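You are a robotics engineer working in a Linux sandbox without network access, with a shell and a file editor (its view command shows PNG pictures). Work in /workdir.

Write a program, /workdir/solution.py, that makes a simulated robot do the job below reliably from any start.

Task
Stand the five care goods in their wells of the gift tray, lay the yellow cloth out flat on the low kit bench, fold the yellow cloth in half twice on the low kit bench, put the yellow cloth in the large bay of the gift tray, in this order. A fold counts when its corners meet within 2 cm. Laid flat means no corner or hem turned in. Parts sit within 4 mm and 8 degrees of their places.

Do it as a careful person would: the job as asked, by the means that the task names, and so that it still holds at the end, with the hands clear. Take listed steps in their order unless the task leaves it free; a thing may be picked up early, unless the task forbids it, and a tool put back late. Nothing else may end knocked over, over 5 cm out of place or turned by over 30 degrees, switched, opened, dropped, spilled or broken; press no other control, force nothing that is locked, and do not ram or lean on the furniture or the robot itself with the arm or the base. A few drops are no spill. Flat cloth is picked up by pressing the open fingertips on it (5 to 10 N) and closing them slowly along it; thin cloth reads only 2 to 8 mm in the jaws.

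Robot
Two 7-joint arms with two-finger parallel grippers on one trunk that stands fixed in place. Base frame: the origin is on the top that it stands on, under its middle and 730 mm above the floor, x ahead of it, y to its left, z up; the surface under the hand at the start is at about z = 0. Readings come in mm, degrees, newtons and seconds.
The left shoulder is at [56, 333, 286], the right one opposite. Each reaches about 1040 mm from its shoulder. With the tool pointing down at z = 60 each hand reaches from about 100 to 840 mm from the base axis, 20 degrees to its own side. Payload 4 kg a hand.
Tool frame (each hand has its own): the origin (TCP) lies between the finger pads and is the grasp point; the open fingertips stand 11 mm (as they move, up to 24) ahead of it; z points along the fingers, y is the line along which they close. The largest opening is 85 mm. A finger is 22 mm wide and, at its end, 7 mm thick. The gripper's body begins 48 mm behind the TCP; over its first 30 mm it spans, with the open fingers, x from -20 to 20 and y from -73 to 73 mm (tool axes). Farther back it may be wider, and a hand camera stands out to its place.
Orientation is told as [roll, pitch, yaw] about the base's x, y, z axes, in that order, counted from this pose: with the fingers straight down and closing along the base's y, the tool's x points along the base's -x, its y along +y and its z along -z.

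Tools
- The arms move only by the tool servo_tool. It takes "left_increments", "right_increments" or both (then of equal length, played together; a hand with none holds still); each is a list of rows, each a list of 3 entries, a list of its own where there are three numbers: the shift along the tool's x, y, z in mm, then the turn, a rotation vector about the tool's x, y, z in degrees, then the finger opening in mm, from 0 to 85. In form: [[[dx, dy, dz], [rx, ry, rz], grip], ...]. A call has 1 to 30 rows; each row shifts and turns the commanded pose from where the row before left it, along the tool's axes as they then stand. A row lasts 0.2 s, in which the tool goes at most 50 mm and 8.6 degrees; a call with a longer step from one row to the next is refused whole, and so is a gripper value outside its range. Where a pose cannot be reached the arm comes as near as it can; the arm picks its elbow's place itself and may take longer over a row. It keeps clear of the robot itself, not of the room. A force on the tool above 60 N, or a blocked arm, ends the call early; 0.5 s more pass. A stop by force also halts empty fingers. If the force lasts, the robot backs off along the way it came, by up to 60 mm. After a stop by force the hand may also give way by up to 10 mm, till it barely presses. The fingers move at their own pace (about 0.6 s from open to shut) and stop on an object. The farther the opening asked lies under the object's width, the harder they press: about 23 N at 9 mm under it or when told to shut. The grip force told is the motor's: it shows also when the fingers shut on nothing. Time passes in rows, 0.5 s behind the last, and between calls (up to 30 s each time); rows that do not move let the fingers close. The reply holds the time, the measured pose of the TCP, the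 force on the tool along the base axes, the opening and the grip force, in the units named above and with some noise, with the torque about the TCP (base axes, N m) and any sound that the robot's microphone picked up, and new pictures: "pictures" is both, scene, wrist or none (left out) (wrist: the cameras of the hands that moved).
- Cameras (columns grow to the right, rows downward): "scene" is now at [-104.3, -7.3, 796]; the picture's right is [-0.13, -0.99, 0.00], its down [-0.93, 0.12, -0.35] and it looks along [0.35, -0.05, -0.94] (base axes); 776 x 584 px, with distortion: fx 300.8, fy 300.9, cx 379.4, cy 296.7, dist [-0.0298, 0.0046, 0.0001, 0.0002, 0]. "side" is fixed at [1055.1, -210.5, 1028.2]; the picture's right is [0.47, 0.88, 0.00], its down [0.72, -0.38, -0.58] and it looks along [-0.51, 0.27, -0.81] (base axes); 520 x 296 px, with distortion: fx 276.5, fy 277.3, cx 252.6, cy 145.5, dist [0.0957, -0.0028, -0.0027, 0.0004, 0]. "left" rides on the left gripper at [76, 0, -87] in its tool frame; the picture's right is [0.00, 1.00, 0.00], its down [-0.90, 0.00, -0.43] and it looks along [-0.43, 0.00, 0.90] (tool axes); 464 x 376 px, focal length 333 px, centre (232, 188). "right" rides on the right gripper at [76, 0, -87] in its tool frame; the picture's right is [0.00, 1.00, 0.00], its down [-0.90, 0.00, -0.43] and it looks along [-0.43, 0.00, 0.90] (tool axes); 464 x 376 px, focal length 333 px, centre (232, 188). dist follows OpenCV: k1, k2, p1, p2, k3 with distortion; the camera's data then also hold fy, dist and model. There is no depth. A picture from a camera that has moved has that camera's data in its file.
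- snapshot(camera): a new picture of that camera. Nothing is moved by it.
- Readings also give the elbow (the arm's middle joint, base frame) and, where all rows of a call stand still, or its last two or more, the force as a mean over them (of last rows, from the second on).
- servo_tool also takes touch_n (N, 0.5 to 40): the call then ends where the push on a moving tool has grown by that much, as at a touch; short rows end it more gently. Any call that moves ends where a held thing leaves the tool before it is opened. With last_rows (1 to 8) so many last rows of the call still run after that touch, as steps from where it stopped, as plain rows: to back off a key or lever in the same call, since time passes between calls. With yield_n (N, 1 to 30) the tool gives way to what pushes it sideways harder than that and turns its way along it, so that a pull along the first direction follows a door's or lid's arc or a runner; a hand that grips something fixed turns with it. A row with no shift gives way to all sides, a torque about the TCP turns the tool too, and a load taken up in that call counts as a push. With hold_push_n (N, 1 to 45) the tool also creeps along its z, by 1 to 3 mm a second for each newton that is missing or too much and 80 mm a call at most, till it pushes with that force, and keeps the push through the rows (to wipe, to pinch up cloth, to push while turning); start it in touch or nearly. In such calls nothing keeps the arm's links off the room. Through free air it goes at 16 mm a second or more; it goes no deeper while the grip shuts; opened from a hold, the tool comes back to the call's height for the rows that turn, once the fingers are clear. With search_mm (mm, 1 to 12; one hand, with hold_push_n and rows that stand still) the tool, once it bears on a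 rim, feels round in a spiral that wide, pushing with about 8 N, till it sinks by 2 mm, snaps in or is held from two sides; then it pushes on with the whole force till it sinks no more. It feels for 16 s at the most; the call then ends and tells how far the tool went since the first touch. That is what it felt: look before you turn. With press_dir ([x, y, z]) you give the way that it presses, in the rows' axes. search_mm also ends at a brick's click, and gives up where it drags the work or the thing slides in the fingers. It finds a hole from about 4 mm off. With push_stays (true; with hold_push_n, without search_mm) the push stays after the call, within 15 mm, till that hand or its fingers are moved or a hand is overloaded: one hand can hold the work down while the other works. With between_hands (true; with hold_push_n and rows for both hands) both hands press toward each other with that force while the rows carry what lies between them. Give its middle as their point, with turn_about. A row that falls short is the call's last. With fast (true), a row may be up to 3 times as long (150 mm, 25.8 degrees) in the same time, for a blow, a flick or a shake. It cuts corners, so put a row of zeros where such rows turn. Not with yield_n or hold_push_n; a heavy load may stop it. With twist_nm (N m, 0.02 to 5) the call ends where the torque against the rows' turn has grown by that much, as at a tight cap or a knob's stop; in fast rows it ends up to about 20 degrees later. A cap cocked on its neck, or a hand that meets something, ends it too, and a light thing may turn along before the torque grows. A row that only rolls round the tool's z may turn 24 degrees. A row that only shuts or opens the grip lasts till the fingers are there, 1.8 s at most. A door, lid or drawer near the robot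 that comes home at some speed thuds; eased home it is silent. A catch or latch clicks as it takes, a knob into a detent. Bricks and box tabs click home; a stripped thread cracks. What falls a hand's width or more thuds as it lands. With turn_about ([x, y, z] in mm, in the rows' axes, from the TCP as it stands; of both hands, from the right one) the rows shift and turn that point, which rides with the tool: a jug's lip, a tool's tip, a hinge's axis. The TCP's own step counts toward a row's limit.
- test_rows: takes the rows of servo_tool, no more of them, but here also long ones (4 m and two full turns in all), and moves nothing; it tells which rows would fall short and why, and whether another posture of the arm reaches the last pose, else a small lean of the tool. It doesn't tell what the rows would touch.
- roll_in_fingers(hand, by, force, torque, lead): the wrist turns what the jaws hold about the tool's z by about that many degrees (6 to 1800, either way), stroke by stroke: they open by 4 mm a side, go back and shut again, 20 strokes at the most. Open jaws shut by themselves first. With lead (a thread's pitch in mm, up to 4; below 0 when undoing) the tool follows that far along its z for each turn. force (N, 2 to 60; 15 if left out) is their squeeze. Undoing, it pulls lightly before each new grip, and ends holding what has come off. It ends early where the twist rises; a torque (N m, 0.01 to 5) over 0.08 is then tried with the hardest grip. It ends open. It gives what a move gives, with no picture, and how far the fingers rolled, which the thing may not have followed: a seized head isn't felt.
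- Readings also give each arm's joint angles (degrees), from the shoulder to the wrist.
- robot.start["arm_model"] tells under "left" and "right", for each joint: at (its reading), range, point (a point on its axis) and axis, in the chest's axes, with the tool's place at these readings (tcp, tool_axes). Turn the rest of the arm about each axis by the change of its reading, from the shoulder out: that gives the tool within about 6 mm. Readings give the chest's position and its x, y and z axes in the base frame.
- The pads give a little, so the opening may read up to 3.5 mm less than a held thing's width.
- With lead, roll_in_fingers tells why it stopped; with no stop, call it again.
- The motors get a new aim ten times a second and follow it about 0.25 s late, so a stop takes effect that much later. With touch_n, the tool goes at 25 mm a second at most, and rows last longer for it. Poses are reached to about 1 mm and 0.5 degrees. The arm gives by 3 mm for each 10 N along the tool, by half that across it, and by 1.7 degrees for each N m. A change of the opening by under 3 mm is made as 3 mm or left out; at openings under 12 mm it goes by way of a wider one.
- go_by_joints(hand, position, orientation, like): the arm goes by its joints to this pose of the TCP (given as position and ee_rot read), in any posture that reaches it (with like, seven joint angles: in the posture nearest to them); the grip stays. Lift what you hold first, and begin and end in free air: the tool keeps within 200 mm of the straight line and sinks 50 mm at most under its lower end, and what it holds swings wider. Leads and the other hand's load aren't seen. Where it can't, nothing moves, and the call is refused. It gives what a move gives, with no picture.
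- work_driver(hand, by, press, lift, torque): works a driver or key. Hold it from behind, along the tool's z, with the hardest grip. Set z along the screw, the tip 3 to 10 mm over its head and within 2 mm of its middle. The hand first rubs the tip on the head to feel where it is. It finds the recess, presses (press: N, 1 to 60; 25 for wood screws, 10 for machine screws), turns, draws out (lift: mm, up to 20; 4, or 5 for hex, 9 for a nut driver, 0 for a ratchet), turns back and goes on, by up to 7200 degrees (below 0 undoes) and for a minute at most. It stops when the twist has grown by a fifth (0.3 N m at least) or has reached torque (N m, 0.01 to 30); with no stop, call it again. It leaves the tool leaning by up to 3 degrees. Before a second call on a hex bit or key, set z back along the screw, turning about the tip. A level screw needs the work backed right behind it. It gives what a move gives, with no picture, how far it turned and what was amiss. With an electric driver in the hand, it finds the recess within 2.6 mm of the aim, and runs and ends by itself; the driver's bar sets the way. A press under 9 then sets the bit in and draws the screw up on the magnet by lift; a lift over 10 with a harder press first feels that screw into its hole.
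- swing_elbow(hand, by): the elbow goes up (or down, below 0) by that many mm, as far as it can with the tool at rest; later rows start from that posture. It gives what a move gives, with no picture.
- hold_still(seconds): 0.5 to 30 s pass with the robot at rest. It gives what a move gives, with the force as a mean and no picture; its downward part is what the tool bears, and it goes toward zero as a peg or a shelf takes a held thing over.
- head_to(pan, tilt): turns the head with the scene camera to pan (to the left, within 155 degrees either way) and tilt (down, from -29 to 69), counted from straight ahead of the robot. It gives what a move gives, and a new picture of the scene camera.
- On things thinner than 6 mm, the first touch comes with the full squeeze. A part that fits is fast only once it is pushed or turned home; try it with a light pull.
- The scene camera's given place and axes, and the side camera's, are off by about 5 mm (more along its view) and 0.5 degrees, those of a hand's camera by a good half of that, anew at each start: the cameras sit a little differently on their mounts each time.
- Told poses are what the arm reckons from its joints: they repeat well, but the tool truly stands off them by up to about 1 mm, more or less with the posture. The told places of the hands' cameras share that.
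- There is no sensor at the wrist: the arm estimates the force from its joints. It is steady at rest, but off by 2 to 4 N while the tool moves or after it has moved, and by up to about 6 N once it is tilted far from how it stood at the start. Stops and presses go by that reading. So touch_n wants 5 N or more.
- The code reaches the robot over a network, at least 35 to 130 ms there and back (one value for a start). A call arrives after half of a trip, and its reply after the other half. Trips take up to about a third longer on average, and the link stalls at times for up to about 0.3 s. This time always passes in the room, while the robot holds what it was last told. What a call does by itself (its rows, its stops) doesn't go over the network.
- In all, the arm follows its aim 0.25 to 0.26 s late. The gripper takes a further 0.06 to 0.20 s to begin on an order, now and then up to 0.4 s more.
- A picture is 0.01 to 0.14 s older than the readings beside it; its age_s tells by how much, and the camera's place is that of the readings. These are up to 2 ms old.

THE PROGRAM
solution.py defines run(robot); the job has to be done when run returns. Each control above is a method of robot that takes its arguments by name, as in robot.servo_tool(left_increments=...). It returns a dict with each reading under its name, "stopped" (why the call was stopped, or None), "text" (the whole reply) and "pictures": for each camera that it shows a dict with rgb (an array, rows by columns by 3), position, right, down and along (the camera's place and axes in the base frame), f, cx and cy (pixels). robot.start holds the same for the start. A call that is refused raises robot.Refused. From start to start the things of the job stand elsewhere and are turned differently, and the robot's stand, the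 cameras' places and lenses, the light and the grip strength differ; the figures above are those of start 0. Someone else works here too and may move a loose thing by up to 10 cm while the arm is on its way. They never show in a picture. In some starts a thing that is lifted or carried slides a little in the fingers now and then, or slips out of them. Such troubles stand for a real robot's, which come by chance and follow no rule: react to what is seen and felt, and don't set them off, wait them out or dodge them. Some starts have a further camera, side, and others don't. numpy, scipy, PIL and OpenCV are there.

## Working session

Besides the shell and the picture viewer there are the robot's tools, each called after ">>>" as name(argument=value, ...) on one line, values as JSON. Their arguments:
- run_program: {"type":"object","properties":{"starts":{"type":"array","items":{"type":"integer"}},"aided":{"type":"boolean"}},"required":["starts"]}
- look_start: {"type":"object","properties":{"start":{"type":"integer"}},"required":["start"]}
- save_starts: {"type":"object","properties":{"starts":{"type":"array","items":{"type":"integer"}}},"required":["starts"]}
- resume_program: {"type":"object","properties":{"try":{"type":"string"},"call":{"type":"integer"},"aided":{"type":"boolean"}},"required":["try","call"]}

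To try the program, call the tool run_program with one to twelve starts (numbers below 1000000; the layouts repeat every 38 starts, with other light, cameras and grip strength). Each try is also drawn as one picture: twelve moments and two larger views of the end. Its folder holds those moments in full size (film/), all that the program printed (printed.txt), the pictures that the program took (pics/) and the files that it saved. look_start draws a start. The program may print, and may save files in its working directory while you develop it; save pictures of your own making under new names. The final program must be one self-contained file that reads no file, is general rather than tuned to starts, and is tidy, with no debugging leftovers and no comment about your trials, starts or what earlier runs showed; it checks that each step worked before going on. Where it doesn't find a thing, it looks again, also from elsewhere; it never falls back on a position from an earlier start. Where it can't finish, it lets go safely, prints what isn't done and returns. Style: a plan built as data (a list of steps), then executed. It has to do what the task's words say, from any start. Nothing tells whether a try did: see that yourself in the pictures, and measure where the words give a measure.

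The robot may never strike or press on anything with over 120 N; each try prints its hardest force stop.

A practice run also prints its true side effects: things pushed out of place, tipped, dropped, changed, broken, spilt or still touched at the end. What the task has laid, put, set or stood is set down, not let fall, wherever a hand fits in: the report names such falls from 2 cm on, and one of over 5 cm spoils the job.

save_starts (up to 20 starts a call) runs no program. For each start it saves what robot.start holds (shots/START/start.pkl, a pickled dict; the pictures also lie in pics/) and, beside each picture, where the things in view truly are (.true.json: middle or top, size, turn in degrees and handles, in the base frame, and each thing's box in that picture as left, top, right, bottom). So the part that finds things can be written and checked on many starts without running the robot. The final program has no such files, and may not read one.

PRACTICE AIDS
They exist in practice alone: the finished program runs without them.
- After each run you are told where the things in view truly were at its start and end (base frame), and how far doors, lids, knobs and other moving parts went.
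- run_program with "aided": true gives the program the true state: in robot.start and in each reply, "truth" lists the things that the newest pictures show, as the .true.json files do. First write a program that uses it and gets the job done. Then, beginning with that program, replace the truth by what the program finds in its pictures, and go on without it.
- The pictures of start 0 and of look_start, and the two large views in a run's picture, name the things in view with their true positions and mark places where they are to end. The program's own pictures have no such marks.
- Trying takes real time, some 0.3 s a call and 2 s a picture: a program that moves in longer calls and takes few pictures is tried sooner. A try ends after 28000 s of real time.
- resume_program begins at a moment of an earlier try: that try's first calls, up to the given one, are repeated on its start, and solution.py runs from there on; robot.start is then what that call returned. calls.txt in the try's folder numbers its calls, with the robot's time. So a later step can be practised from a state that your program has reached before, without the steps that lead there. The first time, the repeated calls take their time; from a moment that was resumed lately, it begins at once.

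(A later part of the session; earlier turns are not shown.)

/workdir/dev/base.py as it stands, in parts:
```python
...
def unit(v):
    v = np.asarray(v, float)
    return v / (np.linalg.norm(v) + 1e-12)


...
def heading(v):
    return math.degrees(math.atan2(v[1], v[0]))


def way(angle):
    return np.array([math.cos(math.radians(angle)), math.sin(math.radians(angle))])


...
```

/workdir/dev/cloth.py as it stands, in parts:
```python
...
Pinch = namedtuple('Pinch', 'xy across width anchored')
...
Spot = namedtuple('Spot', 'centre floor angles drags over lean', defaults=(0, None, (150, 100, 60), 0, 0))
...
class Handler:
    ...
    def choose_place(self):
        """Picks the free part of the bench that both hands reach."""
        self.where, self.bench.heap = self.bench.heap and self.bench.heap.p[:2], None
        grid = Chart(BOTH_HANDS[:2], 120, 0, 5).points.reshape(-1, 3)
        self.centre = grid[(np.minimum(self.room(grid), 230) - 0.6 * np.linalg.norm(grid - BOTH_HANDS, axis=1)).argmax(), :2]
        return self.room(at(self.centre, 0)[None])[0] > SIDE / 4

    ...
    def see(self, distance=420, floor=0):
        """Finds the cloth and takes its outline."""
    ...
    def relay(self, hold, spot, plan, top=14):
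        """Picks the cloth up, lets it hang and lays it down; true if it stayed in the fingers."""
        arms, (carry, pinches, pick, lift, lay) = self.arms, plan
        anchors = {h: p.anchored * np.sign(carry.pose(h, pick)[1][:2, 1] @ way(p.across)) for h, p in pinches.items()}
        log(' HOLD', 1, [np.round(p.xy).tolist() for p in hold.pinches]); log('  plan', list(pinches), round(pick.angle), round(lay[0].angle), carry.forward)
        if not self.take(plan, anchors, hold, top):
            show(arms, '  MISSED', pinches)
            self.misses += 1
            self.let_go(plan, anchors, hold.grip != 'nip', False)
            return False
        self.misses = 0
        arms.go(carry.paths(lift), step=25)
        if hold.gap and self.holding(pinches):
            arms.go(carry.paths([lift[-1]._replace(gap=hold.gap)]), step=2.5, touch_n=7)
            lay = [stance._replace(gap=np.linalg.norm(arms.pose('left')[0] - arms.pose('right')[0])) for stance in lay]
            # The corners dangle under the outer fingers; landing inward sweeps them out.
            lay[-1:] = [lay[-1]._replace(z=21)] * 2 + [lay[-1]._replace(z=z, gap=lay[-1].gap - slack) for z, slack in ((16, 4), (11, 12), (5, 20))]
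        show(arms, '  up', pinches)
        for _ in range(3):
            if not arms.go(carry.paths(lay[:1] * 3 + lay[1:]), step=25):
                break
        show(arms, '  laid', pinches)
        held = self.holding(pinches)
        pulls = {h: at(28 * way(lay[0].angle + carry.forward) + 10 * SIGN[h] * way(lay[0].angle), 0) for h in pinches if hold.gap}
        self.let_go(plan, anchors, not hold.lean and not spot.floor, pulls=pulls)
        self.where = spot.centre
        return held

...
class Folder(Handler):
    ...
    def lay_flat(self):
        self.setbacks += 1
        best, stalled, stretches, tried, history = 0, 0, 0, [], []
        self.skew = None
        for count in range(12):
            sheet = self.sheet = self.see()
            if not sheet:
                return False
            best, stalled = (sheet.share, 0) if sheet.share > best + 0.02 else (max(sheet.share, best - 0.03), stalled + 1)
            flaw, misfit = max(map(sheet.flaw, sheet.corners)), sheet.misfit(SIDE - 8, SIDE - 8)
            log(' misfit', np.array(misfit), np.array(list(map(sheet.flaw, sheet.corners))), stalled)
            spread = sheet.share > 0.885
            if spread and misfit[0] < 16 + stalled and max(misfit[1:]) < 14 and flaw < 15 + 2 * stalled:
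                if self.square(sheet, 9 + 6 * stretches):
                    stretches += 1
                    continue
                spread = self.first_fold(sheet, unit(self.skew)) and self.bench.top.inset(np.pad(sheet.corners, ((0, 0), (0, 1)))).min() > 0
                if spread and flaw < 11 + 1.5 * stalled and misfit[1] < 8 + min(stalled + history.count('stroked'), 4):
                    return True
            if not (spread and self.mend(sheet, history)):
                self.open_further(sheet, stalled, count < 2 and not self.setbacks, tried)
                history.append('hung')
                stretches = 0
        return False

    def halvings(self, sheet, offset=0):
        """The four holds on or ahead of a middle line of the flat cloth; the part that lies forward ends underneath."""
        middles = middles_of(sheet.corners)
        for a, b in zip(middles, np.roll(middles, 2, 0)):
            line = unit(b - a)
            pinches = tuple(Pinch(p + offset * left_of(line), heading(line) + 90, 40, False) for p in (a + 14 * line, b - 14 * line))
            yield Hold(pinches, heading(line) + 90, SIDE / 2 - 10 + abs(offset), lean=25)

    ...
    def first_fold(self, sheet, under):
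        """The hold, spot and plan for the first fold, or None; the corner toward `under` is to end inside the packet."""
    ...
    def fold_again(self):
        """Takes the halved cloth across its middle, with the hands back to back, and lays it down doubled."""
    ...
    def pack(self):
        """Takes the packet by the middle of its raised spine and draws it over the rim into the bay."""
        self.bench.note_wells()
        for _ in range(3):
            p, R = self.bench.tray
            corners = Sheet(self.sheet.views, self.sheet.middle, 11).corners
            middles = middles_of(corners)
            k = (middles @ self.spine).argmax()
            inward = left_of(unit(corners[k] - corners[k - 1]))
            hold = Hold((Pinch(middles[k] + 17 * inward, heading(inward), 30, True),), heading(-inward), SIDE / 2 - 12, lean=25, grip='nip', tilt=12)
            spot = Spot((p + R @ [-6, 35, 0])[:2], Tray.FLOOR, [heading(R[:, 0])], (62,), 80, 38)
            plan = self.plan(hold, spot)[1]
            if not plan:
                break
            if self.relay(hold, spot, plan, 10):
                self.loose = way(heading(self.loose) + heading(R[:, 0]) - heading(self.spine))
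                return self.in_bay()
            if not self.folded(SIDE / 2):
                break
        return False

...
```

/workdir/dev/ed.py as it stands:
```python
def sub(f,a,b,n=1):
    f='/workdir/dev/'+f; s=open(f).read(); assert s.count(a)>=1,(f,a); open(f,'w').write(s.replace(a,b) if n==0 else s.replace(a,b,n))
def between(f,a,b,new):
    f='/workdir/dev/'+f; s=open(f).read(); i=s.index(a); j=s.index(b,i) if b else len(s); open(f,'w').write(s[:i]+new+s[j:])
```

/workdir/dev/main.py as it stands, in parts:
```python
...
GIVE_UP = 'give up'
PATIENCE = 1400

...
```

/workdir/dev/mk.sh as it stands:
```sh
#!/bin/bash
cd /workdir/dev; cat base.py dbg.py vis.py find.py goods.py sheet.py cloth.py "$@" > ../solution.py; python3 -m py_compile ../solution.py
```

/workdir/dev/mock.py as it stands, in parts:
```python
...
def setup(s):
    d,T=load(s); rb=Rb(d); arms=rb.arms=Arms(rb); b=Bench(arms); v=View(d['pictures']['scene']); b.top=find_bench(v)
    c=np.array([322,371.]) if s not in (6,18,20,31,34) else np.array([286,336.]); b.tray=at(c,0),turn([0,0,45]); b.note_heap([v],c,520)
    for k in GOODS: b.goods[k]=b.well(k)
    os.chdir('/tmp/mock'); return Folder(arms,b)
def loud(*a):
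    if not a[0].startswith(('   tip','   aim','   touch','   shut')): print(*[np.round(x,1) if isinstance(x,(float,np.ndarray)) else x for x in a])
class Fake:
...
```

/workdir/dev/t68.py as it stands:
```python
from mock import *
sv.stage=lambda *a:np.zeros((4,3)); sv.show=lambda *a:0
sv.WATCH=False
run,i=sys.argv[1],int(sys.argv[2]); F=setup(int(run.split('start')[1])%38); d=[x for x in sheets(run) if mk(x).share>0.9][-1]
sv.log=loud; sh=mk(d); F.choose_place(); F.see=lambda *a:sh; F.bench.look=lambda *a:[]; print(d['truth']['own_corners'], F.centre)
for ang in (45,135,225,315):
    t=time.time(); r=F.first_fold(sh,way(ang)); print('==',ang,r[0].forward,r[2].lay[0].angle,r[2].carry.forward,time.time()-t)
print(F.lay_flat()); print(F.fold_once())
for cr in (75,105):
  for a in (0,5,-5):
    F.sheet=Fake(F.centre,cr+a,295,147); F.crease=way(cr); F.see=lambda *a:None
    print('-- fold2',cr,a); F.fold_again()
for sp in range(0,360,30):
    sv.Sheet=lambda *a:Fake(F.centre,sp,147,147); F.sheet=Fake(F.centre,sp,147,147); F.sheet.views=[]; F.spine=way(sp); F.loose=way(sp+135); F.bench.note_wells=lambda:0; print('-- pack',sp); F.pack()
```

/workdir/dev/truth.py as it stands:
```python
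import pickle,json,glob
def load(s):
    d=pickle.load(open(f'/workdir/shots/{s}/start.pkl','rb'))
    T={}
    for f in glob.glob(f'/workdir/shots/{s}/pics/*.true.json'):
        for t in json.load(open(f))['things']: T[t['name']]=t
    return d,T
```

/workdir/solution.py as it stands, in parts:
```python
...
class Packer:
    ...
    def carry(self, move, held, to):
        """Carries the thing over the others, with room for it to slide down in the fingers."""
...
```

```bash
cd /workdir/dev; export OMP_NUM_THREADS=1; grep -v "tip\|pair" ../runs/041_start135/log.txt | sed -n '/STEP fold_again True/,/STEP pack/p' | head -40 | cut -c1-220; grep -h "MISSED" -B3 ../runs/0{37,38,39,40,41}_start*/log.txt | grep -A1 "plan \['left'\]" | grep MISSED | cut -c1-150
```

```text
STEP fold_again True 647.2 222
follow [-0.2, 0.0, -0.0] 0.6
note dauber 60 0.4 [377.7, 285.0, 33.1] 0 err [-0.3, -0.0, 0.1] 0
note stick 60 0.4 [357.7, 264.2, 30.0] 1 err [-0.3, -0.8, 0.0] 0
note tin 60 0.3 [441.1, 347.5, 20.6] 1 err [0.1, 0.5, 1.6] 0
note block 60 0.7 [338.1, 245.0, 21.6] 0 err [0.1, -0.0, 0.6] 0
note bottle 60 0.4 [405.8, 312.5, 47.4] 0 err [-0.2, 0.5, -0.6] 0
  plan 512.5 [['left'], 3, 45, 0.0, 62]
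 HOLD 1 [[459.0, -51.0]]
  plan ['left'] 3 45 0.0
  MISSED t669/1257 |l [464, -51, 72] [-12, 0, -87] F[0, -2, 2] w1.5 g43 
  SEE [401.9, -49.7]
SHEET 24 [407.2, -48.8] ([[335, -120, 1], [349, -121, 5], [350, -121, 1], [337, -113, 1]], 0.26)
 misfit [6.6, 12.7, 7.9] [18.9, 5.0, 18.0, 25.3]
  plan 518.8 [['left'], 6, 45, 0.0, 62]
 HOLD 1 [[463.0, -47.0]]
  plan ['left'] 6 45 0.0
  MISSED t700/1337 |l [468, -46, 70] [-12, 0, -84] F[1, -2, 1] w1.5 g43 
  SEE [407.2, -48.8]
SHEET 24 [411.0, -46.4] ([[338, -117, 1], [353, -119, 5], [354, -119, 1], [341, -110, 1]], 0.26)
 misfit [6.5, 12.1, 7.7] [19.0, 5.3, 18.2, 24.8]
  plan 516.5 [['left'], 5, 45, 0.0, 62]
 HOLD 1 [[467.0, -45.0]]
  plan ['left'] 5 45 0.0
  MISSED t731/1413 |l [472, -44, 70] [-12, 0, -85] F[0, -1, 0] w1.5 g43 
  SEE [411.0, -46.4]
SHEET 24 [416.8, -45.2] ([[345, -117, 1], [360, -118, 5], [362, -119, 1], [347, -110, 1]], 0.26)
 misfit [7.1, 11.6, 8.3] [19.2, 5.6, 18.3, 25.2]
STEP pack False 743.8 262
STEP fold_again True 1276.4 459
follow [0.1, -0.1, -0.0] 0.6
note dauber 60 0.4 [377.7, 284.8, 32.7] 0 err [-0.3, -0.2, -0.3] 0
note stick 60 0.4 [357.9, 264.0, 29.9] 1 err [-0.1, -1.0, -0.1] 0
note tin 60 0.3 [441.3, 347.4, 20.6] 1 err [0.3, 0.4, 1.6] 0
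note block 60 0.7 [338.2, 244.8, 21.5] 1 err [0.2, -0.2, 0.5] 0
note bottle 60 0.4 [406.0, 312.3, 47.3] 0 err [-0.0, 0.3, -0.7] 0
  plan 503.0 [['left'], -1, 45, 0.0, 62]
 HOLD 1 [[459.0, -51.0]]
  plan ['left'] -1 45 0.0
  up t1304/3157 |l [211, 312, 268] [-38, 0, -45] F[1, -2, 0] w2.5 g43 
  MISSED t392/1134 |l [467, -57, 70] [-12, 0, -86] F[1, 3, 0] w1.9 g31 
  MISSED t330/1043 |l [466, -52, 68] [-12, 0, -87] F[-2, -1, 0] w0.0 g19 stopped in row 3 (left hand): the held thing left the tool; 
  MISSED t366/1119 |l [463, -53, 70] [-12, 0, -87] F[-2, 1, 1] w0.0 g17 stopped in row 3 (left hand): the held thing left the tool; 
  MISSED t568/1010 |l [345, -104, 65] [0, 0, 42] F[0, -2, 1] w0.0 g24 
  MISSED t669/1257 |l [464, -51, 72] [-12, 0, -87] F[0, -2, 2] w1.5 g43 
  MISSED t700/1337 |l [468, -46, 70] [-12, 0, -84] F[1, -2, 1] w1.5 g43 
  MISSED t731/1413 |l [472, -44, 70] [-12, 0, -85] F[0, -1, 0] w1.5 g43 
  MISSED t780/1502 |l [362, -99, 67] [0, 0, 43] F[0, -1, 1] w0.0 g32 
  MISSED t604/1197 |l [346, -102, 66] [0, 0, 43] F[2, 1, 1] w0.0 g22 
```

```bash
cd /workdir/dev; export OMP_NUM_THREADS=1; cat > e1.py <<'E'
from ed import *
sub('cloth.py','''        for _ in range(3):
            p, R = self.bench.tray''','''        for depth in (17, 22, 26):
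            p, R = self.bench.tray''')
sub('cloth.py','Pinch(middles[k] + 17 * inward, heading(inward), 30, True)','Pinch(middles[k] + depth * inward, heading(inward), depth + 13, True)')
sub('cloth.py','''        for count in range(12):
            sheet = self.sheet = self.see()
''','''        for count in range(12):
            if self.arms.now['clock'] > 950: return False  #DBG
            sheet = self.sheet = self.see()
''')
sub('main.py','PATIENCE = 1400','PATIENCE = 760')
E
python3 e1.py; ./mk.sh main.py; python3 t68.py 040_start77 2 2>&1 | grep -v "tip\|HOLD" | head -60 | cut -c1-260
```

```text
[[609.0, 28.0, 1.0], [355.0, 171.0, 1.0], [214.0, -91.0, 1.0], [470.0, -233.0, 6.0]] [395. -45.]
  plan 1095.6 [['left', 'right'], 151, 165, -90.0, 150]
  plan 37.8 [['right', 'left'], 62, 15, 90.0, 60]
  plan 0 None
  plan 792.1 [['left', 'right'], 62, 165, -90.0, 150]
== 45 60.83415032568526 165.0 -90.0 0.11823439598083496
  plan 1095.6 [['left', 'right'], 151, 165, -90.0, 150]
  plan 37.8 [['right', 'left'], 62, 15, 90.0, 60]
  plan 0 None
  plan 792.1 [['left', 'right'], 62, 165, -90.0, 150]
== 135 151.6534055628341 15.0 90.0 0.11736488342285156
  plan 1095.6 [['left', 'right'], 151, 165, -90.0, 150]
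  plan 37.8 [['right', 'left'], 62, 15, 90.0, 60]
  plan 0 None
  plan 792.1 [['left', 'right'], 62, 165, -90.0, 150]
== 225 -28.346594437165905 165.0 -90.0 0.11540722846984863
  plan 1095.6 [['left', 'right'], 151, 165, -90.0, 150]
  plan 37.8 [['right', 'left'], 62, 15, 90.0, 60]
  plan 0 None
  plan 792.1 [['left', 'right'], 62, 165, -90.0, 150]
== 315 -28.346594437165905 165.0 -90.0 0.12116765975952148
 misfit [6.2 1.9 3.2] [4.2 4.6 3.3 3.5] 0
  lack 9.9
  plan wipe 10.2
 misfit [6.2 1.9 3.2] [4.2 4.6 3.3 3.5] 1
  lack 9.9
  plan 1095.6 [['left', 'right'], 151, 165, -90.0, 150]
  plan 37.8 [['right', 'left'], 62, 15, 90.0, 60]
  plan 0 None
  plan 792.1 [['left', 'right'], 62, 165, -90.0, 150]
True
  curl [215.2 -88.6] None
  curl [ 472.5 -229.1] 3.7
  curl [606.6  23.9] -2.6
  curl [355.6 167.2] -1.3
  plan 1095.6 [['left', 'right'], 151, 165, -90.0, 150]
  plan 37.8 [['right', 'left'], 62, 15, 90.0, 60]
  plan 0 None
  plan 792.1 [['left', 'right'], 62, 165, -90.0, 150]
  under [-0.8 -3.1  3.7  2.6] [0. 0. 0. 0.] [5.9 0.1 5.9 0. ] [[ 215.2  -88.6]
 [ 472.5 -229.1]
 [ 606.6   23.9]
 [ 355.6  167.2]] [1.  0.3] 1.0
  plan ['left', 'right'] 151 165 -90.0
 misfit [144.4   1.9   3.2] [4.2 4.6 3.3 3.5]
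False
-- fold2 75 0
  plan 932.7 [['right', 'left'], 76, 90, -90, 100]
  plan ['right', 'left'] 76 90 -90
-- fold2 75 5
  plan 954.9 [['right', 'left'], 81, 90, -90, 100]
  plan ['right', 'left'] 81 90 -90
-- fold2 75 -5
  plan 911.4 [['right', 'left'], 71, 90, -90, 100]
  plan ['right', 'left'] 71 90 -90
-- fold2 105 0
  plan 927.8 [['right', 'left'], 106, 90, -90, 100]
  plan ['right', 'left'] 106 90 -90
-- fold2 105 5
  plan 764.5 [['right', 'left'], 111, 90, -90, 100]
```

```bash
cd /workdir/dev; export OMP_NUM_THREADS=1; cat mock.py | head -60; cat > t78.py <<'E'
from mock import *
import re,ast,os
R=pickle.load(open('flat.pkl','rb'))
class Q: pass
out=[]
for run,h,g,C in R:
    if run[:3] not in ('037','038','039','040','041'): continue
    F=setup(int(run.split('start')[1])%38); F.choose_place(); sh=Q(); e1,e2=C[1]-C[0],C[3]-C[0]
    sh.corners=C if e1[0]*e2[1]-e1[1]*e2[0]>0 else C[::-1]; sh.middle=C.mean(0); u=unit(C[1]-sh.middle)
    hold,spot,plan=F.first_fold(sh,u)
    out.append((round(heading(u)),run,round(u@way(hold.forward-45),1),round(plan.pick.angle),round(plan.lay[0].angle),plan.carry.forward,round(F.plan(hold,spot)[0])))
for o in sorted(out): print(*o)
E
python3 t78.py
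```

```text
import os; os.makedirs('/tmp/mock',exist_ok=True)
from sv import *
import sv,time
from truth import load
class Rb:
    class Refused(Exception): pass
    def __init__(s,d): s.start=d; s.now=dict(d); s.now['stopped']=None; s.now['pictures']={}
    def servo_tool(s,touch_n=None,**k):
        n=s.now=dict(s.now)
        for h in HANDS:
            rows=k.get(h+'_increments')
            if not rows: continue
            p,R=np.array(n[h+'_position'],float),rpy(*n[h+'_ee_rot']); n['clock']+=.2*len(rows)/(1+('left_increments' in k and 'right_increments' in k))
            for d,r,g in rows:
                assert np.linalg.norm(d)<=(150 if k.get('fast') else 50) and np.linalg.norm(r)<=8.6 and 0<=g<=85,(d,r,g)
                p=p+R@d; R=R@turn(r); p[2]=max(p[2],24)
            n[h+'_position']=p.tolist(); n[h+'_ee_rot']=Rotation.from_matrix(R@DOWN).as_euler('xyz',degrees=True).tolist(); n[h+'_gripper_width']=max(g,3)
            j=list(n[h+'_joint angles']); j[6]=s.arms.posture(h,p,R).roll*SIGN[h]; n[h+'_joint angles']=j
        return n
def setup(s):
    d,T=load(s); rb=Rb(d); arms=rb.arms=Arms(rb); b=Bench(arms); v=View(d['pictures']['scene']); b.top=find_bench(v)
    c=np.array([322,371.]) if s not in (6,18,20,31,34) else np.array([286,336.]); b.tray=at(c,0),turn([0,0,45]); b.note_heap([v],c,520)
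    for k in GOODS: b.goods[k]=b.well(k)
    os.chdir('/tmp/mock'); return Folder(arms,b)
def loud(*a):
    if not a[0].startswith(('   tip','   aim','   touch','   shut')): print(*[np.round(x,1) if isinstance(x,(float,np.ndarray)) else x for x in a])
class Fake:
    def __init__(s,c,a,l,w): s.corners=np.array([c+way(a)*x*w/2+way(a+90)*y*l/2 for x,y in ((1,1),(-1,1),(-1,-1),(1,-1))]); s.middle=c
    def misfit(s,*a): return 0,0,0
    def flaw(s,c): return 0
-89 037_start35 1.0 46 165 -90.0 492
-89 037_start5 1.0 46 165 -90.0 530
-88 040_start81 1.0 47 165 -90.0 512
-77 041_start125 1.0 59 165 -90.0 502
-3 039_start27 1.0 132 165 -90.0 1035
-3 040_start96 1.0 132 165 -90.0 1062
-2 038_start36 1.0 134 165 -90.0 961
-1 038_start8 1.0 135 165 -90.0 1056
-1 039_start8 1.0 134 165 -90.0 1052
0 040_start94 1.0 136 165 -90.0 1038
18 040_start91 1.0 154 165 -90.0 1072
34 039_start36 1.0 170 165 -90.0 1098
43 038_start14 1.0 178 165 -90.0 1089
44 039_start14 1.0 179 165 -90.0 1077
45 038_start12 1.0 180 165 -90.0 1166
45 041_start114 1.0 180 165 -90.0 1166
46 038_start0 1.0 181 165 -90.0 1168
46 039_start12 1.0 181 165 -90.0 1167
56 041_start135 1.0 191 165 -90.0 1004
58 037_start33 1.0 193 165 -90.0 1063
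59 038_start30 1.0 194 165 -90.0 1072
59 039_start37 1.0 195 165 -90.0 985
60 038_start37 1.0 196 165 -90.0 981
60 039_start25 1.0 195 165 -90.0 991
60 039_start30 1.0 194 165 -90.0 1061
60 040_start89 1.0 195 165 -90.0 1026
60 041_start133 1.0 195 165 -90.0 1009
60 041_start142 1.0 194 165 -90.0 961
61 037_start28 1.0 196 165 -90.0 944
61 037_start29 1.0 196 165 -90.0 1045
61 038_start25 1.0 196 165 -90.0 977
61 038_start27 1.0 196 165 -90.0 990
61 041_start117 1.0 195 165 -90.0 878
63 039_start0 1.0 197 165 -90.0 1081
89 039_start17 1.0 46 15 90.0 58
92 040_start86 1.0 47 15 90.0 18
102 040_start78 1.0 57 15 90.0 21
103 041_start118 1.0 58 15 90.0 36
103 041_start120 -1.0 59 165 -90.0 822
104 037_start24 1.0 59 15 90.0 15
104 040_start107 -1.0 59 165 -90.0 496
104 040_start111 1.0 59 15 90.0 35
104 040_start85 1.0 60 15 90.0 62
105 037_start1 1.0 61 15 90.0 29
105 037_start10 1.0 61 15 90.0 30
105 037_start31 -1.0 60 165 -90.0 744
106 040_start100 1.0 62 15 90.0 20
106 040_start77 1.0 62 15 90.0 38
146 041_start137 1.0 101 15 90.0 35
146 041_start140 1.0 102 15 90.0 50
148 038_start17 1.0 104 15 90.0 47
148 039_start22 1.0 103 15 90.0 27
148 041_start147 1.0 103 15 90.0 18
149 038_start22 1.0 104 15 90.0 26
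149 039_start7 1.0 104 15 90.0 19
150 037_start4 1.0 105 15 90.0 29
150 038_start7 1.0 104 15 90.0 17
164 037_start16 -1.0 120 165 -90.0 1035
166 041_start130 -1.0 121 165 -90.0 1034
```

```bash
cd /workdir/dev; export OMP_NUM_THREADS=1; python3 t69.py 037 038 039 040 041
```

```text
bottom0 top3 + 037   5 n1 h2 165 A25 z[2,2,1,16] 2.8/2.4 B27 2.4 P25
bottom0 top3 + 037  28 n1 h2 165 A4 z[1,1,1,2] 2.4/2.4 B11 4.9 P12
bottom0 top3 + 037  33 n1 h2 165 A25 z[1,1,1,5] 3.2/2.3 B26 2.8 P22
bottom0 top3 + 037  35 n1 h2 165 A13 z[1,1,1,12] 4.9/2.4 B16 2.4 P15
bottom0 top3 + 039   0 n1 h2 165 A9 z[4,1,1,4] 3.6/4.8 B11 2.8 P7
bottom0 top3 + 039   8 n1 h3 165 A13 z[1,1,1,13] 3.2/2.3 B17 3.2 P17
bottom0 top3 + 039  12 n1 h1 165 A9 z[2,2,1,5] 3.7/4.4 B15 2.8 P16
bottom0 top3 + 039  14 n1 h1 165 A6 z[1,1,1,3] 4.8/4.4 B11 3.6 P9
bottom0 top3 + 039  25 n1 h2 165 A5 z[1,1,2,3] x1.9/2.2 B294!
bottom0 top3 + 039  27 n1 h2 165 A7 z[1,1,1,6] 2.8/2.0 B11 4.0 P8
bottom0 top3 + 039  30 n1 h2 165 A4 z[1,1,1,2] x1.9/2.2 B292!
bottom0 top3 + 039  36 n1 h2 165 A3 z[3,3,1,2] 2.9/4.8 B9 2.9 P5
bottom0 top3 + 039  37 n1 h2 165 A5 z[1,1,1,2] 2.7/3.6 B17 2.7 P13
bottom0 top3 + 040  81 n1 h2 165 A11 z[3,1,1,8] x2.0/2.5 2.8/4.5 B14 2.5 P14
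bottom0 top3 + 040  85 n2 h11 165 A20 z[1,1,1,12] x2.2/1.4 2.5/2.5 B42!
bottom0 top3 + 040  89 n1 h2 165 A4 z[1,1,1,2] 3.2/4.0 B10 4.0 P9
bottom0 top3 + 040  91 n1 h3 165 A22 z[1,1,1,18] 2.8/4.0 B22 2.8 P21
bottom0 top3 + 040  94 n1 h2 165 A5 z[1,1,1,5] 2.4/3.2 B14 3.5 P8
bottom0 top3 + 040  96 n1 h2 165 A7 z[1,4,1,6] 2.9/2.9 B12 2.3 P8
bottom0 top3 + 041 117 n1 h2 165 A7 z[1,2,1,2] 2.1/2.4 B21 4.5 P18
bottom0 top3 + 041 142 n1 h2 165 A6 z[1,1,1,2] 3.2/2.4 B9 2.4 P11
bottom1 top0 + 041 133 n2 h6 165 A11 z[6,1,1,1] 2.8/2.4 B33 2.4 P44
bottom2 top1 + 037   1 n1 h4 165 A30 z[4,1,1,8] x2.1/2.3 x2.1/3.9 B289!
bottom2 top1 + 037   4 n1 h3 165 A5 z[1,1,1,14] 3.1/2.4 B24 4.1 P10
bottom2 top1 + 037  10 n1 h3 165 A9 z[4,1,1,7] 4.0/2.5 B13 4.3 P8
bottom2 top1 + 037  16 n1 h2 165 A6 z[5,1,1,1] x8.8/1.6 2.9/1.9 B57 x1.9 P58!
bottom2 top1 + 037  24 n1 h3 165 A8 z[1,1,3,3] 3.6/1.5 B10 2.5 P10
bottom2 top1 + 037  31 n1 h5 165 A9 z[1,2,3,4] 3.3/1.5 B26!
bottom2 top1 + 039   7 n1 h2 165 A5 z[1,1,1,1] 2.8/2.0 B10 3.6 P9
bottom2 top1 + 039  17 n1 h2 165 A5 z[3,1,1,3] 3.1/1.7 B11 2.4 P10
bottom2 top1 + 039  22 n1 h2 165 A2 z[3,1,1,1] x10.5/2.3 B296!
bottom2 top1 + 040  77 n1 h4 165 A6 z[1,1,1,6] x2.1/1.6 x2.3/2.1 2.9/2.3 B11 2.3 P13
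bottom2 top1 + 040  78 n1 h3 165 A11 z[1,1,11,12] x10.5/2.5 2.8/4.3 B20 2.8 P9
bottom2 top1 + 040  85 n1 h2 165 A10 z[1,1,1,9] 2.9/1.4 B19!
bottom2 top1 + 040  86 n1 h2 165 A6 z[1,1,1,1] 2.9/1.6 B14 2.4 P9
bottom2 top1 + 040 107 n1 h3 165 A6 z[1,1,1,4] x2.3/1.7 2.6/2.0 B19 2.3 P12
bottom2 top1 + 040 111 n1 h2 165 A6 z[1,1,1,13] 2.9/2.4 B13 2.4 P7
bottom2 top1 + 041 114 n1 h1 165 A13 z[1,1,1,5] 2.9/1.5 B18!
bottom2 top1 + 041 118 n1 h3 165 A10 z[1,1,8,6] x11.3/2.1 x11.3/2.3 x10.3/4.4 B298!
bottom2 top1 + 041 125 n1 h2 15 A4 z[2,1,1,1] 2.7/3.5 B11 2.4 P12
bottom2 top1 + 041 130 n1 h2 165 A5 z[6,1,1,1] x2.0/3.5 2.9/2.4 B17 3.5 P30
bottom2 top1 + 041 133 n1 h2 165 A6 z[1,1,1,1] 2.8/2.1 B31!
bottom2 top1 + 041 135 n1 h2 165 A12 z[3,1,1,1] 2.5/1.5 B15 x1.5 x1.5 x1.5 P17!
bottom2 top1 + 041 135 n2 h9 165 A4 z[1,1,1,1] 2.8/2.0 B16 2.5 P10
bottom2 top1 + 041 137 n1 h2 165 A7 z[3,1,1,1] 2.9/2.6 B79!
bottom2 top1 + 041 140 n1 h2 165 A4 z[1,1,1,3] 2.4/3.2 B14 3.6 P28
bottom2 top1 + 041 147 n1 h2 165 A7 z[3,1,1,1] x2.3/1.6 2.7/3.5 B11 2.3 P30
bottom2 top3 - 041 137 n2 h8 165 A1 z[1,13,1,1] 2.9/2.6 B15 2.9 P8
bottom3 top0 - 041 114 n2 h6 165 A10 z[2,1,17,2] 2.9/2.5 B18 2.9 P15
bottom3 top2 + 037  29 n1 h3 165 A6 z[1,3,1,2] x1.9/2.3 3.0/2.3 B11 2.7 P18
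bottom3 top2 + 038   0 n1 h1 165 A6 z[1,1,1,5] x2.0/2.4 3.6/3.2 B30 x0.0 x0.0 2.0 P56!
bottom3 top2 + 038   7 n1 h3 165 A6 z[1,1,1,1] x10.4/2.4 x7.2/2.4 B296!
bottom3 top2 + 038   8 n1 h4 165 A12 z[1,1,1,9] 4.0/3.6 B38 2.9 P13
bottom3 top2 + 038  12 n1 h1 165 A6 z[2,2,1,5] x2.1/2.3 3.2/2.3 B25 3.7 P60
bottom3 top2 + 038  14 n1 h1 165 A5 z[1,1,1,3] x2.1/2.9 3.6/2.9 B24 2.5 P18
bottom3 top2 + 038  17 n1 h2 165 A9 z[2,1,1,6] 2.0/2.4 B78!
bottom3 top2 + 038  22 n1 h2 165 A4 z[4,1,1,1] 3.5/2.3 B13 2.3 P25
bottom3 top2 + 038  25 n1 h2 165 A5 z[1,1,2,2] x1.9/3.0 x1.9/4.1 B296!
bottom3 top2 + 038  27 n1 h2 165 A3 z[1,1,1,2] x2.0/2.0 3.2/3.6 B23 2.4 P65!
bottom3 top2 + 038  30 n1 h2 165 A6 z[1,2,1,2] x1.9/3.0 3.7/2.2 B14 4.1 P78
bottom3 top2 + 038  36 n1 h2 165 A7 z[2,1,1,4] x1.9/3.2 3.2/2.9 B20 2.9 P17
bottom3 top2 + 038  37 n1 h2 165 A8 z[1,1,1,2] x2.1/2.1 x10.1/2.1 B297!
bottom3 top2 + 040 100 n1 h4 165 A14 z[2,1,1,16] x2.3/3.6 3.1/4.0 B13 4.4 P24
bottom3 top2 + 041 120 n1 h4 165 A23 z[1,1,1,3] x2.0/1.6 x2.0/2.3 x2.0/4.4 B303!
bottom3 top2 + 041 120 n2 h6 165 A8 z[1,1,1,4] 2.9/3.2 B25!
bottom3 top2 + 041 120 n3 h13 165 A7 z[1,8,1,1] 3.2/2.3 B19 2.3 P22
```

```bash
cd /workdir/dev; ls ../runs/040_start77 ../runs/041_start130; ls *.py | tr '\n' ' '
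```

```text
../runs/040_start77:
calls.txt
film
film.png
held.pkl
log.txt
pics
printed.txt
sheets.pkl
solution.py
trace.txt

../runs/041_start130:
calls.txt
film
film.png
held.pkl
log.txt
pics
printed.txt
sheets.pkl
solution.py
trace.txt
base.py base0.py cloth.py cloth_019.py cloth_023.py cloth_025.py cloth_028.py cloth_029.py cloth_031.py cloth_037.py cloth_039.py cloth_041.py cloth_old.py data.py dbg.py e1.py e2.py e3.py ed.py find.py goods.py hv.py main.py mock.py mont.py rv.py sheet.py sheet_old.py starts.py sv.py t1.py t10.py t11.py t12.py t13.py t14.py t15.py t16.py t17.py t18.py t19.py t2.py t20.py t21.py t22.py t23.py t24.py t25.py t26.py t27.py t28.py t29.py t3.py t30.py t31.py t32.py t33.py t34.py t35.py t36.py t37.py t38.py t39.py t4.py t40.py t41.py t42.py t43.py t44.py t45.py t46.py t47.py t48.py t49.py t5.py t50.py t51.py t52.py t53.py t54.py t55.py t56.py t57.py t58.py t59.py t6.py t60.py t61.py t62.py t63.py t64.py t65.py t66.py t67.py t68.py t69.py t7.py t70.py t71.py t72.py t73.py t74.py t75.py t76.py t77.py t78.py t8.py t9.py truth.py vis.py x1.py x2.py x3.py x4.py x5.py x6.py x7.py x8.py x9.py xlib.py xs.py 
```

```bash
cd /workdir/dev; diff ../runs/040_start77/solution.py ../runs/041_start130/solution.py | cut -c1-200
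```

```text
230c230
< WATCH = True
---
> WATCH = False
771,772c771,773
<     mask = chart.paint([scene], lambda v: sum(v.colour(c) for c in ('bench', 'bay')) * (v.tint[..., 0] > -0.4))[0] > 0.5
<     patch = largest_patch(cv2.morphologyEx(mask.astype(np.uint8), cv2.MORPH_OPEN, np.ones((5, 5))))
---
>     mask = chart.paint([scene], lambda v: sum(v.colour(c) for c in ('bench', 'bay', 'cloth')) * (v.tint[..., 0] > -0.4))[0] > 0.5
>     mask = cv2.morphologyEx(mask.astype(np.uint8), cv2.MORPH_OPEN, np.ones((5, 5)))
>     patch = largest_patch(cv2.morphologyEx(mask, cv2.MORPH_CLOSE, np.ones((9, 9))))
939c940
<         if quality < FOUND or self.top.inset(p) < -15:
---
>         if quality < FOUND or (self.top.inset(p) < -15 and quality < 1.7 * FOUND):
966c967
<         for place in ([] if first is None else [first]) + [p for p in places if self.top.inset(p) > 0]:
---
>         for place in ([] if first is None else [first]) + [p for p in places if self.top.inset(p) > -60]:
1241a1243,1256
> def tip_height(views, corner, outward):
>     """How high the very tip of a corner stands, from its parallax; None unless two of the views show it."""
>     chart, tips, slopes = Chart(corner, 40, 0, 0.5), [], []
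>     for view in views:
>         patch = largest_patch(sample(view.colour('cloth'), view.project(chart.points)) > 0.5)
>         ring = chart.place(patch) if patch is not None else np.zeros((1, 2))
>         far = (ring - corner) @ outward
>         tip = ring[far > far.max() - 1.5].mean(0)
>         if -32 < far.max() < 30 and view.shows(view.project(np.array([at(tip + 3 * d, 0) for d in circle(8)]))).all():
>             tips.append(tip @ outward)
>             slopes.append((tip - view.eye[:2]) @ outward / view.eye[2])
>     return np.polyfit(slopes, tips, 1)[0] + 1 if len(tips) > 1 and np.ptp(slopes) > 0.2 else None
> 
> 
1347c1362
< # Where cloth is laid: its middle, the height there, the headings allowed, how far it is dragged, what it is lifted over.
---
> # Where cloth is laid: its middle, the height there, the headings it may be drawn along, how far it is dragged, what it is lifted over.
1500d1514
<             ends = (spot.angles or range(0, 181, 15)) if pair else [a + k for a in spot.angles or range(0, 360, 15) for k in (-360, 0, 360) if abs(a + k - angle) < 270]
1504a1519,1520
>                 ends = [a - forward + k for a in spot.angles or range(0, 360, 15) for k in (-360, 0, 360)]
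>                 ends = [end for end in ends if (abs(end - 90) <= 90 if pair else abs(end - angle) < 270)]
1708c1724
<             p = arms.pose(hand)[0] + 2.6 * UP
---
>             p = arms.pose(hand)[0] + 4 * UP
1730c1746,1747
<     CREASE, INSETS = 165, (15, 18, 14)
---
>     # How far inside the loose edge and how wide the tries at the second fold pinch.
>     GATHERS = ((17.5, 46), (17.5, 44), (15.5, 44))
1735c1752
<         self.setbacks, self.turns, self.chance = -1, 0, np.random.default_rng(1)
---
>         self.setbacks, self.chance = -1, np.random.default_rng(1)
1811,1812c1828,1838
<     def mend(self, sheet, mended):
<         """Strokes the worst corner out, or turns the cloth over if that was tried in vain; false if neither may help."""
---
>     def curl(self, sheet, corner):
>         """How high a corner's tip stands, with a closer look where the pictures don't tell."""
>         out = unit(corner - sheet.middle)
>         height = tip_height(sheet.views, corner, out)
>         if height is None:
>             height = tip_height(sheet.views + self.bench.look(at(corner, 0), 300, 22, (-115, 0, 115)), corner, out)
>         log('  curl', corner, height)
>         return height or 0
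> 
>     def mend(self, sheet, history):
>         """Strokes out a corner that is turned up, or turns the cloth over for one that stays tucked under."""
1814,1819c1840,1843
<         before = [blunt for place, blunt in mended if np.linalg.norm(place - corner) < 40]
<         mended.append((corner, sheet.blunt(corner)))
<         if not before or (len(before) < 3 and sheet.blunt(corner) < before[-1] - 3):
<             log('  try iron', len(before))
<             return self.iron(sheet, corner)
<         if 14 < sheet.blunt(corner) < 32 and self.turns < 1 + self.setbacks + (len(before) > 1):
---
>         if sheet.blunt(corner) > 14 and self.curl(sheet, corner) < 10:
>             history.append('tucked')
>             if 'tucked' not in history[-4:-1] or sheet.blunt(corner) > 36:
>                 return False
1821,1822c1845
<             self.turns += 1
<             mended.clear()
---
>             history.clear()
1824c1847,1849
<         return False
---
>         history.append('stroked')
>         log('  try iron', history)
>         return history[-3:] != ['stroked'] * 3 and self.iron(sheet, corner)
1828c1853
<         best, stalled, stretches, tried, mended = 0, 0, 0, [], []
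---
>         best, stalled, stretches, tried, history = 0, 0, 0, [], []
1842,1843c1867,1868
<                 spread = self.first_fold(sheet) and self.bench.top.inset(np.pad(sheet.corners, ((0, 0), (0, 1)))).min() > 0
<                 if spread and flaw < 11 + 1.5 * stalled and misfit[1] < 7 + min(stalled + len(mended), 5):
---
>                 spread = self.first_fold(sheet, self.short) and self.bench.top.inset(np.pad(sheet.corners, ((0, 0), (0, 1)))).min() > 0
>                 if spread and flaw < 11 + 1.5 * stalled and misfit[1] < 8 + min(stalled + history.count('stroked'), 4):
1845c1870
<             if not (spread and self.mend(sheet, mended)):
---
>             if not (spread and self.mend(sheet, history)):
1847c1872,1873
<                 stretches, mended = 0, []
---
>                 history.append('hung')
>                 stretches = 0
1868,1870c1894,1896
<     def first_fold(self, sheet):
<         """The hold, spot and plan for folding the flat cloth so that the right hand gets its loose edge, or None."""
<         options, spot = [], Spot(self.centre, angles=[self.CREASE])
---
>     def first_fold(self, sheet, under):
>         """The hold, spot and plan for the first fold, or None; the corner toward `under` is to end inside the packet."""
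>         options, spot = [], Spot(self.centre, angles=(75, 105))
1874,1875c1900,1901
<                 suits = self.short @ way(plan.pick.angle) * (self.short @ way(plan.pick.angle + plan.carry.forward)) < 0
<                 options.append((worth * (4 if suits else 1) * (10 if plan.carry.forward < 0 else 1), hold, spot, plan))
---
>                 fit = under @ way(hold.forward - 45)
>                 options.append((min(worth, 500) + worth / 100 + 1000 * abs(fit) + 300 * fit, hold, spot, plan))
1886c1912,1917
<         hold, spot, plan = self.first_fold(self.sheet)
---
>         """Folds so that a corner that curls up is hidden; the ends of the short diagonal are the ones that curl."""
>         sheet = self.sheet
>         ways = [unit(corner - sheet.middle) for corner in sheet.corners]
>         curls = [self.curl(sheet, corner) + 4 * abs(out @ self.short) for corner, out in zip(sheet.corners, ways)]
>         hold, spot, plan = self.first_fold(sheet, ways[np.argmax(curls)])
>         log('  under', np.array(curls), round(ways[np.argmax(curls)] @ way(hold.forward - 45), 1))
1894c1925
<         for inset in self.INSETS:
---
>         for inset, width in self.GATHERS:
1900c1931,1932
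<             pinches = tuple(Pinch(p, heading(line) + 90, 46, False) for p in (loose + inset * line - slid * left_of(line), crease - 7 * line))
---
>             across = heading(line) + 90
>             pinches = Pinch(loose + inset * line - slid * way(across), across, width, False), Pinch(crease - 7 * line, across, 46, False)
1909c1941
<             if inset == self.INSETS[-1]:
---
>             if (inset, width) == self.GATHERS[-1]:
```

```bash
cd /workdir/dev; export OMP_NUM_THREADS=1; cat > t79.py <<'E'
from mock import *
class Q: pass
for lay in (1,6):
  F=setup(lay); F.choose_place(); print(F.centre)
  for u in (75,90,105,120,135,150,165,180,195,210,225,240,255):
    sh=Q(); sh.corners=np.array([F.centre+208*way(u+90*k) for k in range(4)]); sh.middle=F.centre
    hold=[h for h in F.halvings(sh) if way(u)@way(h.forward-45)>.9][0]; o=[]
    for a in (45,60,75,90,105,120,135):
        w,p=F.plan(hold,Spot(F.centre,angles=(a,))); o.append(f'{a}:{w:.0f}'+(f'({p.lay[0].angle:.0f})' if p else ''))
    print(u,*o)
for cr in (60,75,105,120,135):
    sv.log=loud; sv.show=lambda *a:0
    F.sheet=Fake(F.centre,cr,295,147); F.crease=way(cr); F.see=lambda *a:None
    print('-- fold2',cr); F.fold_again()
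E
python3 t79.py | grep -v HOLD
```

```text
[395. -45.]
75 45:0 60:0 75:0 90:0 105:25(15) 120:253(30) 135:0
90 45:0 60:0 75:0 90:0 105:24(15) 120:235(30) 135:0
105 45:0 60:0 75:0 90:0 105:22(15) 120:220(30) 135:0
120 45:0 60:0 75:0 90:0 105:21(15) 120:207(30) 135:0
135 45:0 60:0 75:0 90:0 105:20(15) 120:195(30) 135:0
150 45:0 60:0 75:0 90:0 105:19(15) 120:184(30) 135:0
165 45:0 60:0 75:0 90:0 105:0 120:0 135:0
180 45:0 60:0 75:0 90:0 105:0 120:0 135:0
195 45:0 60:0 75:0 90:0 105:0 120:0 135:0
210 45:753(135) 60:722(150) 75:397(165) 90:0 105:0 120:0 135:0
225 45:896(135) 60:804(150) 75:413(165) 90:0 105:0 120:0 135:0
240 45:938(135) 60:840(150) 75:431(165) 90:0 105:0 120:0 135:0
255 45:984(135) 60:880(150) 75:450(165) 90:0 105:0 120:0 135:0
[400. -50.]
75 45:0 60:0 75:0 90:0 105:0 120:164(30) 135:0
90 45:0 60:0 75:0 90:0 105:0 120:153(30) 135:0
105 45:0 60:0 75:0 90:0 105:0 120:143(30) 135:0
120 45:0 60:0 75:0 90:0 105:0 120:134(30) 135:0
135 45:0 60:0 75:0 90:0 105:0 120:126(30) 135:0
150 45:0 60:0 75:0 90:0 105:0 120:120(30) 135:0
165 45:0 60:0 75:0 90:0 105:0 120:0 135:0
180 45:0 60:0 75:0 90:0 105:0 120:0 135:0
195 45:0 60:0 75:0 90:0 105:0 120:0 135:0
210 45:753(135) 60:722(150) 75:427(165) 90:0 105:0 120:0 135:0
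225 45:896(135) 60:781(150) 75:445(165) 90:0 105:0 120:0 135:0
240 45:938(135) 60:816(150) 75:464(165) 90:0 105:0 120:0 135:0
255 45:984(135) 60:854(150) 75:485(165) 90:0 105:0 120:0 135:0
-- fold2 60
  plan 736.8 [['right', 'left'], 61, 90, -90, 150]
  plan ['right', 'left'] 61 90 -90
-- fold2 75
  plan 932.7 [['right', 'left'], 76, 90, -90, 100]
  plan ['right', 'left'] 76 90 -90
-- fold2 105
  plan 927.8 [['right', 'left'], 106, 90, -90, 100]
  plan ['right', 'left'] 106 90 -90
-- fold2 120
  plan 0 None
-- fold2 135
  plan 0 None
```

```bash
cd /workdir/dev; export OMP_NUM_THREADS=1; cat > t79.py <<'E'
from mock import *
class Q: pass
sv.show=lambda *a:0
for lay in (1,6):
  F=setup(lay); F.choose_place(); print(F.centre); sv.log=lambda *a:0
  for u in (90,150,160,165,170,195,200,205):
    sh=Q(); sh.corners=np.array([F.centre+208*way(u+90*k) for k in range(4)]); sh.middle=F.centre
    hold=[h for h in F.halvings(sh) if way(u)@way(h.forward-45)>.9][0]; o=[]
    for a in (60,70,105,108,111,114,120):
        w,p=F.plan(hold,Spot(F.centre,angles=(a,))); o.append(f'{a}:{w:.0f}'+(f'({p.lay[0].angle:.0f})' if p else ''))
    print(u,*o)
  for cr in (108,110,112,114,116,118):
    sv.log=lambda *a:loud(cr,*a) if len(a)==3 and a[0]=='  plan' else 0
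    F.sheet=Fake(F.centre,cr,295,147); F.crease=way(cr); F.see=lambda *a:None
    F.fold_again()
E
python3 t79.py | grep -v HOLD; grep "up \|laid\|plan \[" ../runs/041_start125/log.txt | cut -c1-200; grep -n "SHEET" ../runs/041_start125/log.txt | tail -5
```

```text
[395. -45.]
90 60:0 70:0 105:24(15) 108:57(18) 111:97(21) 114:141(24) 120:235(30)
150 60:0 70:0 105:19(15) 108:45(18) 111:76(21) 114:111(24) 120:184(30)
160 60:0 70:0 105:18(15) 108:44(18) 111:74(21) 114:107(24) 120:172(30)
165 60:0 70:0 105:0 108:0 111:0 114:0 120:0
170 60:0 70:0 105:0 108:0 111:0 114:0 120:0
195 60:0 70:0 105:0 108:0 111:0 114:0 120:0
200 60:0 70:0 105:0 108:0 111:0 114:0 120:0
205 60:385(150) 70:375(160) 105:0 108:0 111:0 114:0 120:0
  plan ['right', 'left'] 126 150 -90.0
  up t361/623 |r [482, -95, 328] [0, 0, -120] F[-1, 0, 0] w1.9 g36 |l [308, 5, 328] [0, 0, 60] F[0, -1, -1] w1.9 g37 
  laid t369/665 |r [534, 15, 31] [0, 0, -120] F[0, 1, 2] w1.9 g37 |l [379, 102, 30] [0, 0, 60] F[0, 0, 2] w1.9 g37 
  plan ['right', 'left'] 59 15 90.0
  up t446/799 |r [268, -79, 196] [0, 0, -165] F[0, 1, -1] w1.9 g37 |l [523, -12, 195] [0, 0, -165] F[-1, 0, -1] w1.9 g35 
  laid t451/828 |r [247, -4, 34] [25, 0, -165] F[0, 1, -1] w1.9 g37 |l [502, 66, 33] [25, 0, -165] F[1, 0, -2] w1.9 g35 
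  plan ['right', 'left'] 106 90 -90
  up t517/1095 |r [395, -107, 193] [0, -3, 90] F[-1, 0, -2] w2.7 g37 |l [395, 18, 193] [0, -3, -90] F[-2, 0, 0] w3.5 g7 
  laid t522/1145 |r [472, -109, 34] [25, -3, 89] F[-3, 2, 2] w3.2 g37 |l [471, 16, 33] [-25, -3, -89] F[-1, 0, 1] w3.5 g7 
  plan ['left'] -1 45 0.0
  up t571/1286 |l [210, 310, 270] [-38, 0, -45] F[0, 0, -1] w2.4 g37 
  laid t576/1317 |l [349, 447, 42] [-25, 0, -45] F[-1, -2, 0] w2.4 g37 
176:SHEET 96 [403.5, -24.8] ([[201, -71, 2], [451, -226, 1], [602, 25, 1], [351, 176, 1]], 0.99)
202:SHEET 49 [391.6, -33.5] ([[271, -142, 1], [271, -142, 2], [551, -63, 4], [552, -65, 1]], 0.51)
217:SHEET 24 [400.6, -50.3] ([[326, -123, 2], [330, -120, 5], [336, -119, 1], [329, -119, 1]], 0.27)
240:SHEET 24 [300.4, 403.0] ([[294, 300, 7], [292, 307, 14], [301, 304, 7], [300, 300, 7]], 0.26)
250:SHEET 24 [300.6, 403.5] ([[294, 300, 7], [293, 308, 12], [301, 304, 7], [300, 300, 7]], 0.26)Traceback (most recent call last):
  File "/workdir/dev/t79.py", line 15, in <module>
    F.fold_again()
    ~~~~~~~~~~~~^^
  File "<string>", line 1942, in fold_again
  File "<string>", line 1538, in plan
  File "/workdir/dev/t79.py", line 13, in <lambda>
    sv.log=lambda *a:loud(cr,*a) if len(a)==3 and a[0]=='  plan' else 0
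                     ~~~~^^^^^^^
  File "/workdir/dev/mock.py", line 26, in loud
    if not a[0].startswith(('   tip','   aim','   touch','   shut')): print(*[np.round(x,1) if isinstance(x,(float,np.ndarray)) else x for x in a])
           ^^^^^^^^^^^^^^^
AttributeError: 'int' object has no attribute 'startswith'
```

```bash
cd /workdir/dev; export OMP_NUM_THREADS=1; sed -i 's/loud(cr,\*a)/loud(str(cr),*a)/; s/for u in (90,150,160,165,170,195,200,205)/for u in (150,)/' t79.py; python3 t79.py | grep -v HOLD; grep -n "t446\|t451" -B3 -A1 ../runs/041_start125/trace.txt | cut -c1-250
```

```text
[395. -45.]
150 60:0 70:0 105:19(15) 108:45(18) 111:76(21) 114:111(24) 120:184(30)
108   plan 915.1 [['right', 'left'], 109, 90, -90, 100]
110   plan 764.5 [['right', 'left'], 111, 90, -90, 100]
112   plan 681.4 [['right', 'left'], 113, 90, -90, 150]
114   plan 474.1 [['right', 'left'], 115, 90, -90, 150]
116   plan 144.8 [['right', 'left'], 117, 90, -90, 150]
118   plan 0 None
[400. -50.]
150 60:0 70:0 105:0 108:0 111:3(21) 114:38(24) 120:120(30)
108   plan 915.1 [['right', 'left'], 109, 90, -90, 100]
110   plan 767.2 [['right', 'left'], 111, 90, -90, 100]
112   plan 759.6 [['right', 'left'], 113, 90, -90, 150]
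114   plan 480.2 [['right', 'left'], 115, 90, -90, 150]
116   plan 152.0 [['right', 'left'], 117, 90, -90, 150]
118   plan 0 None
143-147 t439 |r [336,-136,24] [0,0,-121] F[0,1,2] w40.8 q[16,38,-25,127,41,23,-17] |l [471,86,24] [0,0,-121] F[1,-1,1] w40.5 q[43,45,19,100,-22,38,-70] ['touch_n']  stopped in row 6 (right hand): the force on the tool changed by as much as was asked;
144-148 t442 |r [337,-135,25] [0,0,-121] F[-2,1,7] w1.9 q[16,38,-26,127,41,24,-16] |l [472,85,25] [0,0,-121] F[-1,1,9] w1.9 q[43,45,20,100,-22,39,-70] ['hold_push_n']  
145-149 t443 |r [336,-137,66] [0,0,-122] F[0,0,0] w1.9 q[10,33,-33,125,34,32,-10] |l [470,87,65] [0,0,-121] F[0,0,0] w1.9 q[44,41,21,99,-20,44,-72]   
146:150 t446 |r [268,-79,196] [0,0,-165] F[0,1,-1] w1.9 q[18,14,-39,116,12,53,-48] |l [523,-12,195] [0,0,-165] F[-1,0,-1] w1.9 q[43,42,13,67,-9,73,-45]   
147:151 t451 |r [247,-4,34] [25,0,-165] F[0,1,-1] w1.9 q[58,49,-20,99,32,62,-82] |l [502,66,33] [25,0,-165] F[1,0,-2] w1.9 q[6,45,-19,109,-30,15,-5]   
148-152 t452 |r [246,-4,34] [25,0,-165] F[-1,1,0] w25.9 q[58,49,-20,100,32,61,-82] |l [502,66,34] [25,0,-165] F[1,0,-2] w25.9 q[6,45,-18,109,-30,15,-5]   
```

```bash
cd /workdir/dev; export OMP_NUM_THREADS=1; sed -i 's/angles=(75, 105)/angles=(75, 108)/' cloth.py; ./mk.sh main.py; python3 t68.py 040_start77 2 2>&1 | grep -c "plan"; python3 t68.py 040_start77 2 2>&1 | tail -3
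```

```text
62
  plan 450.9 [['left'], -30, 45, 0.0, 62]
 HOLD 1 [[444.0, -73.0]]
  plan ['left'] -30 45 0.0
```

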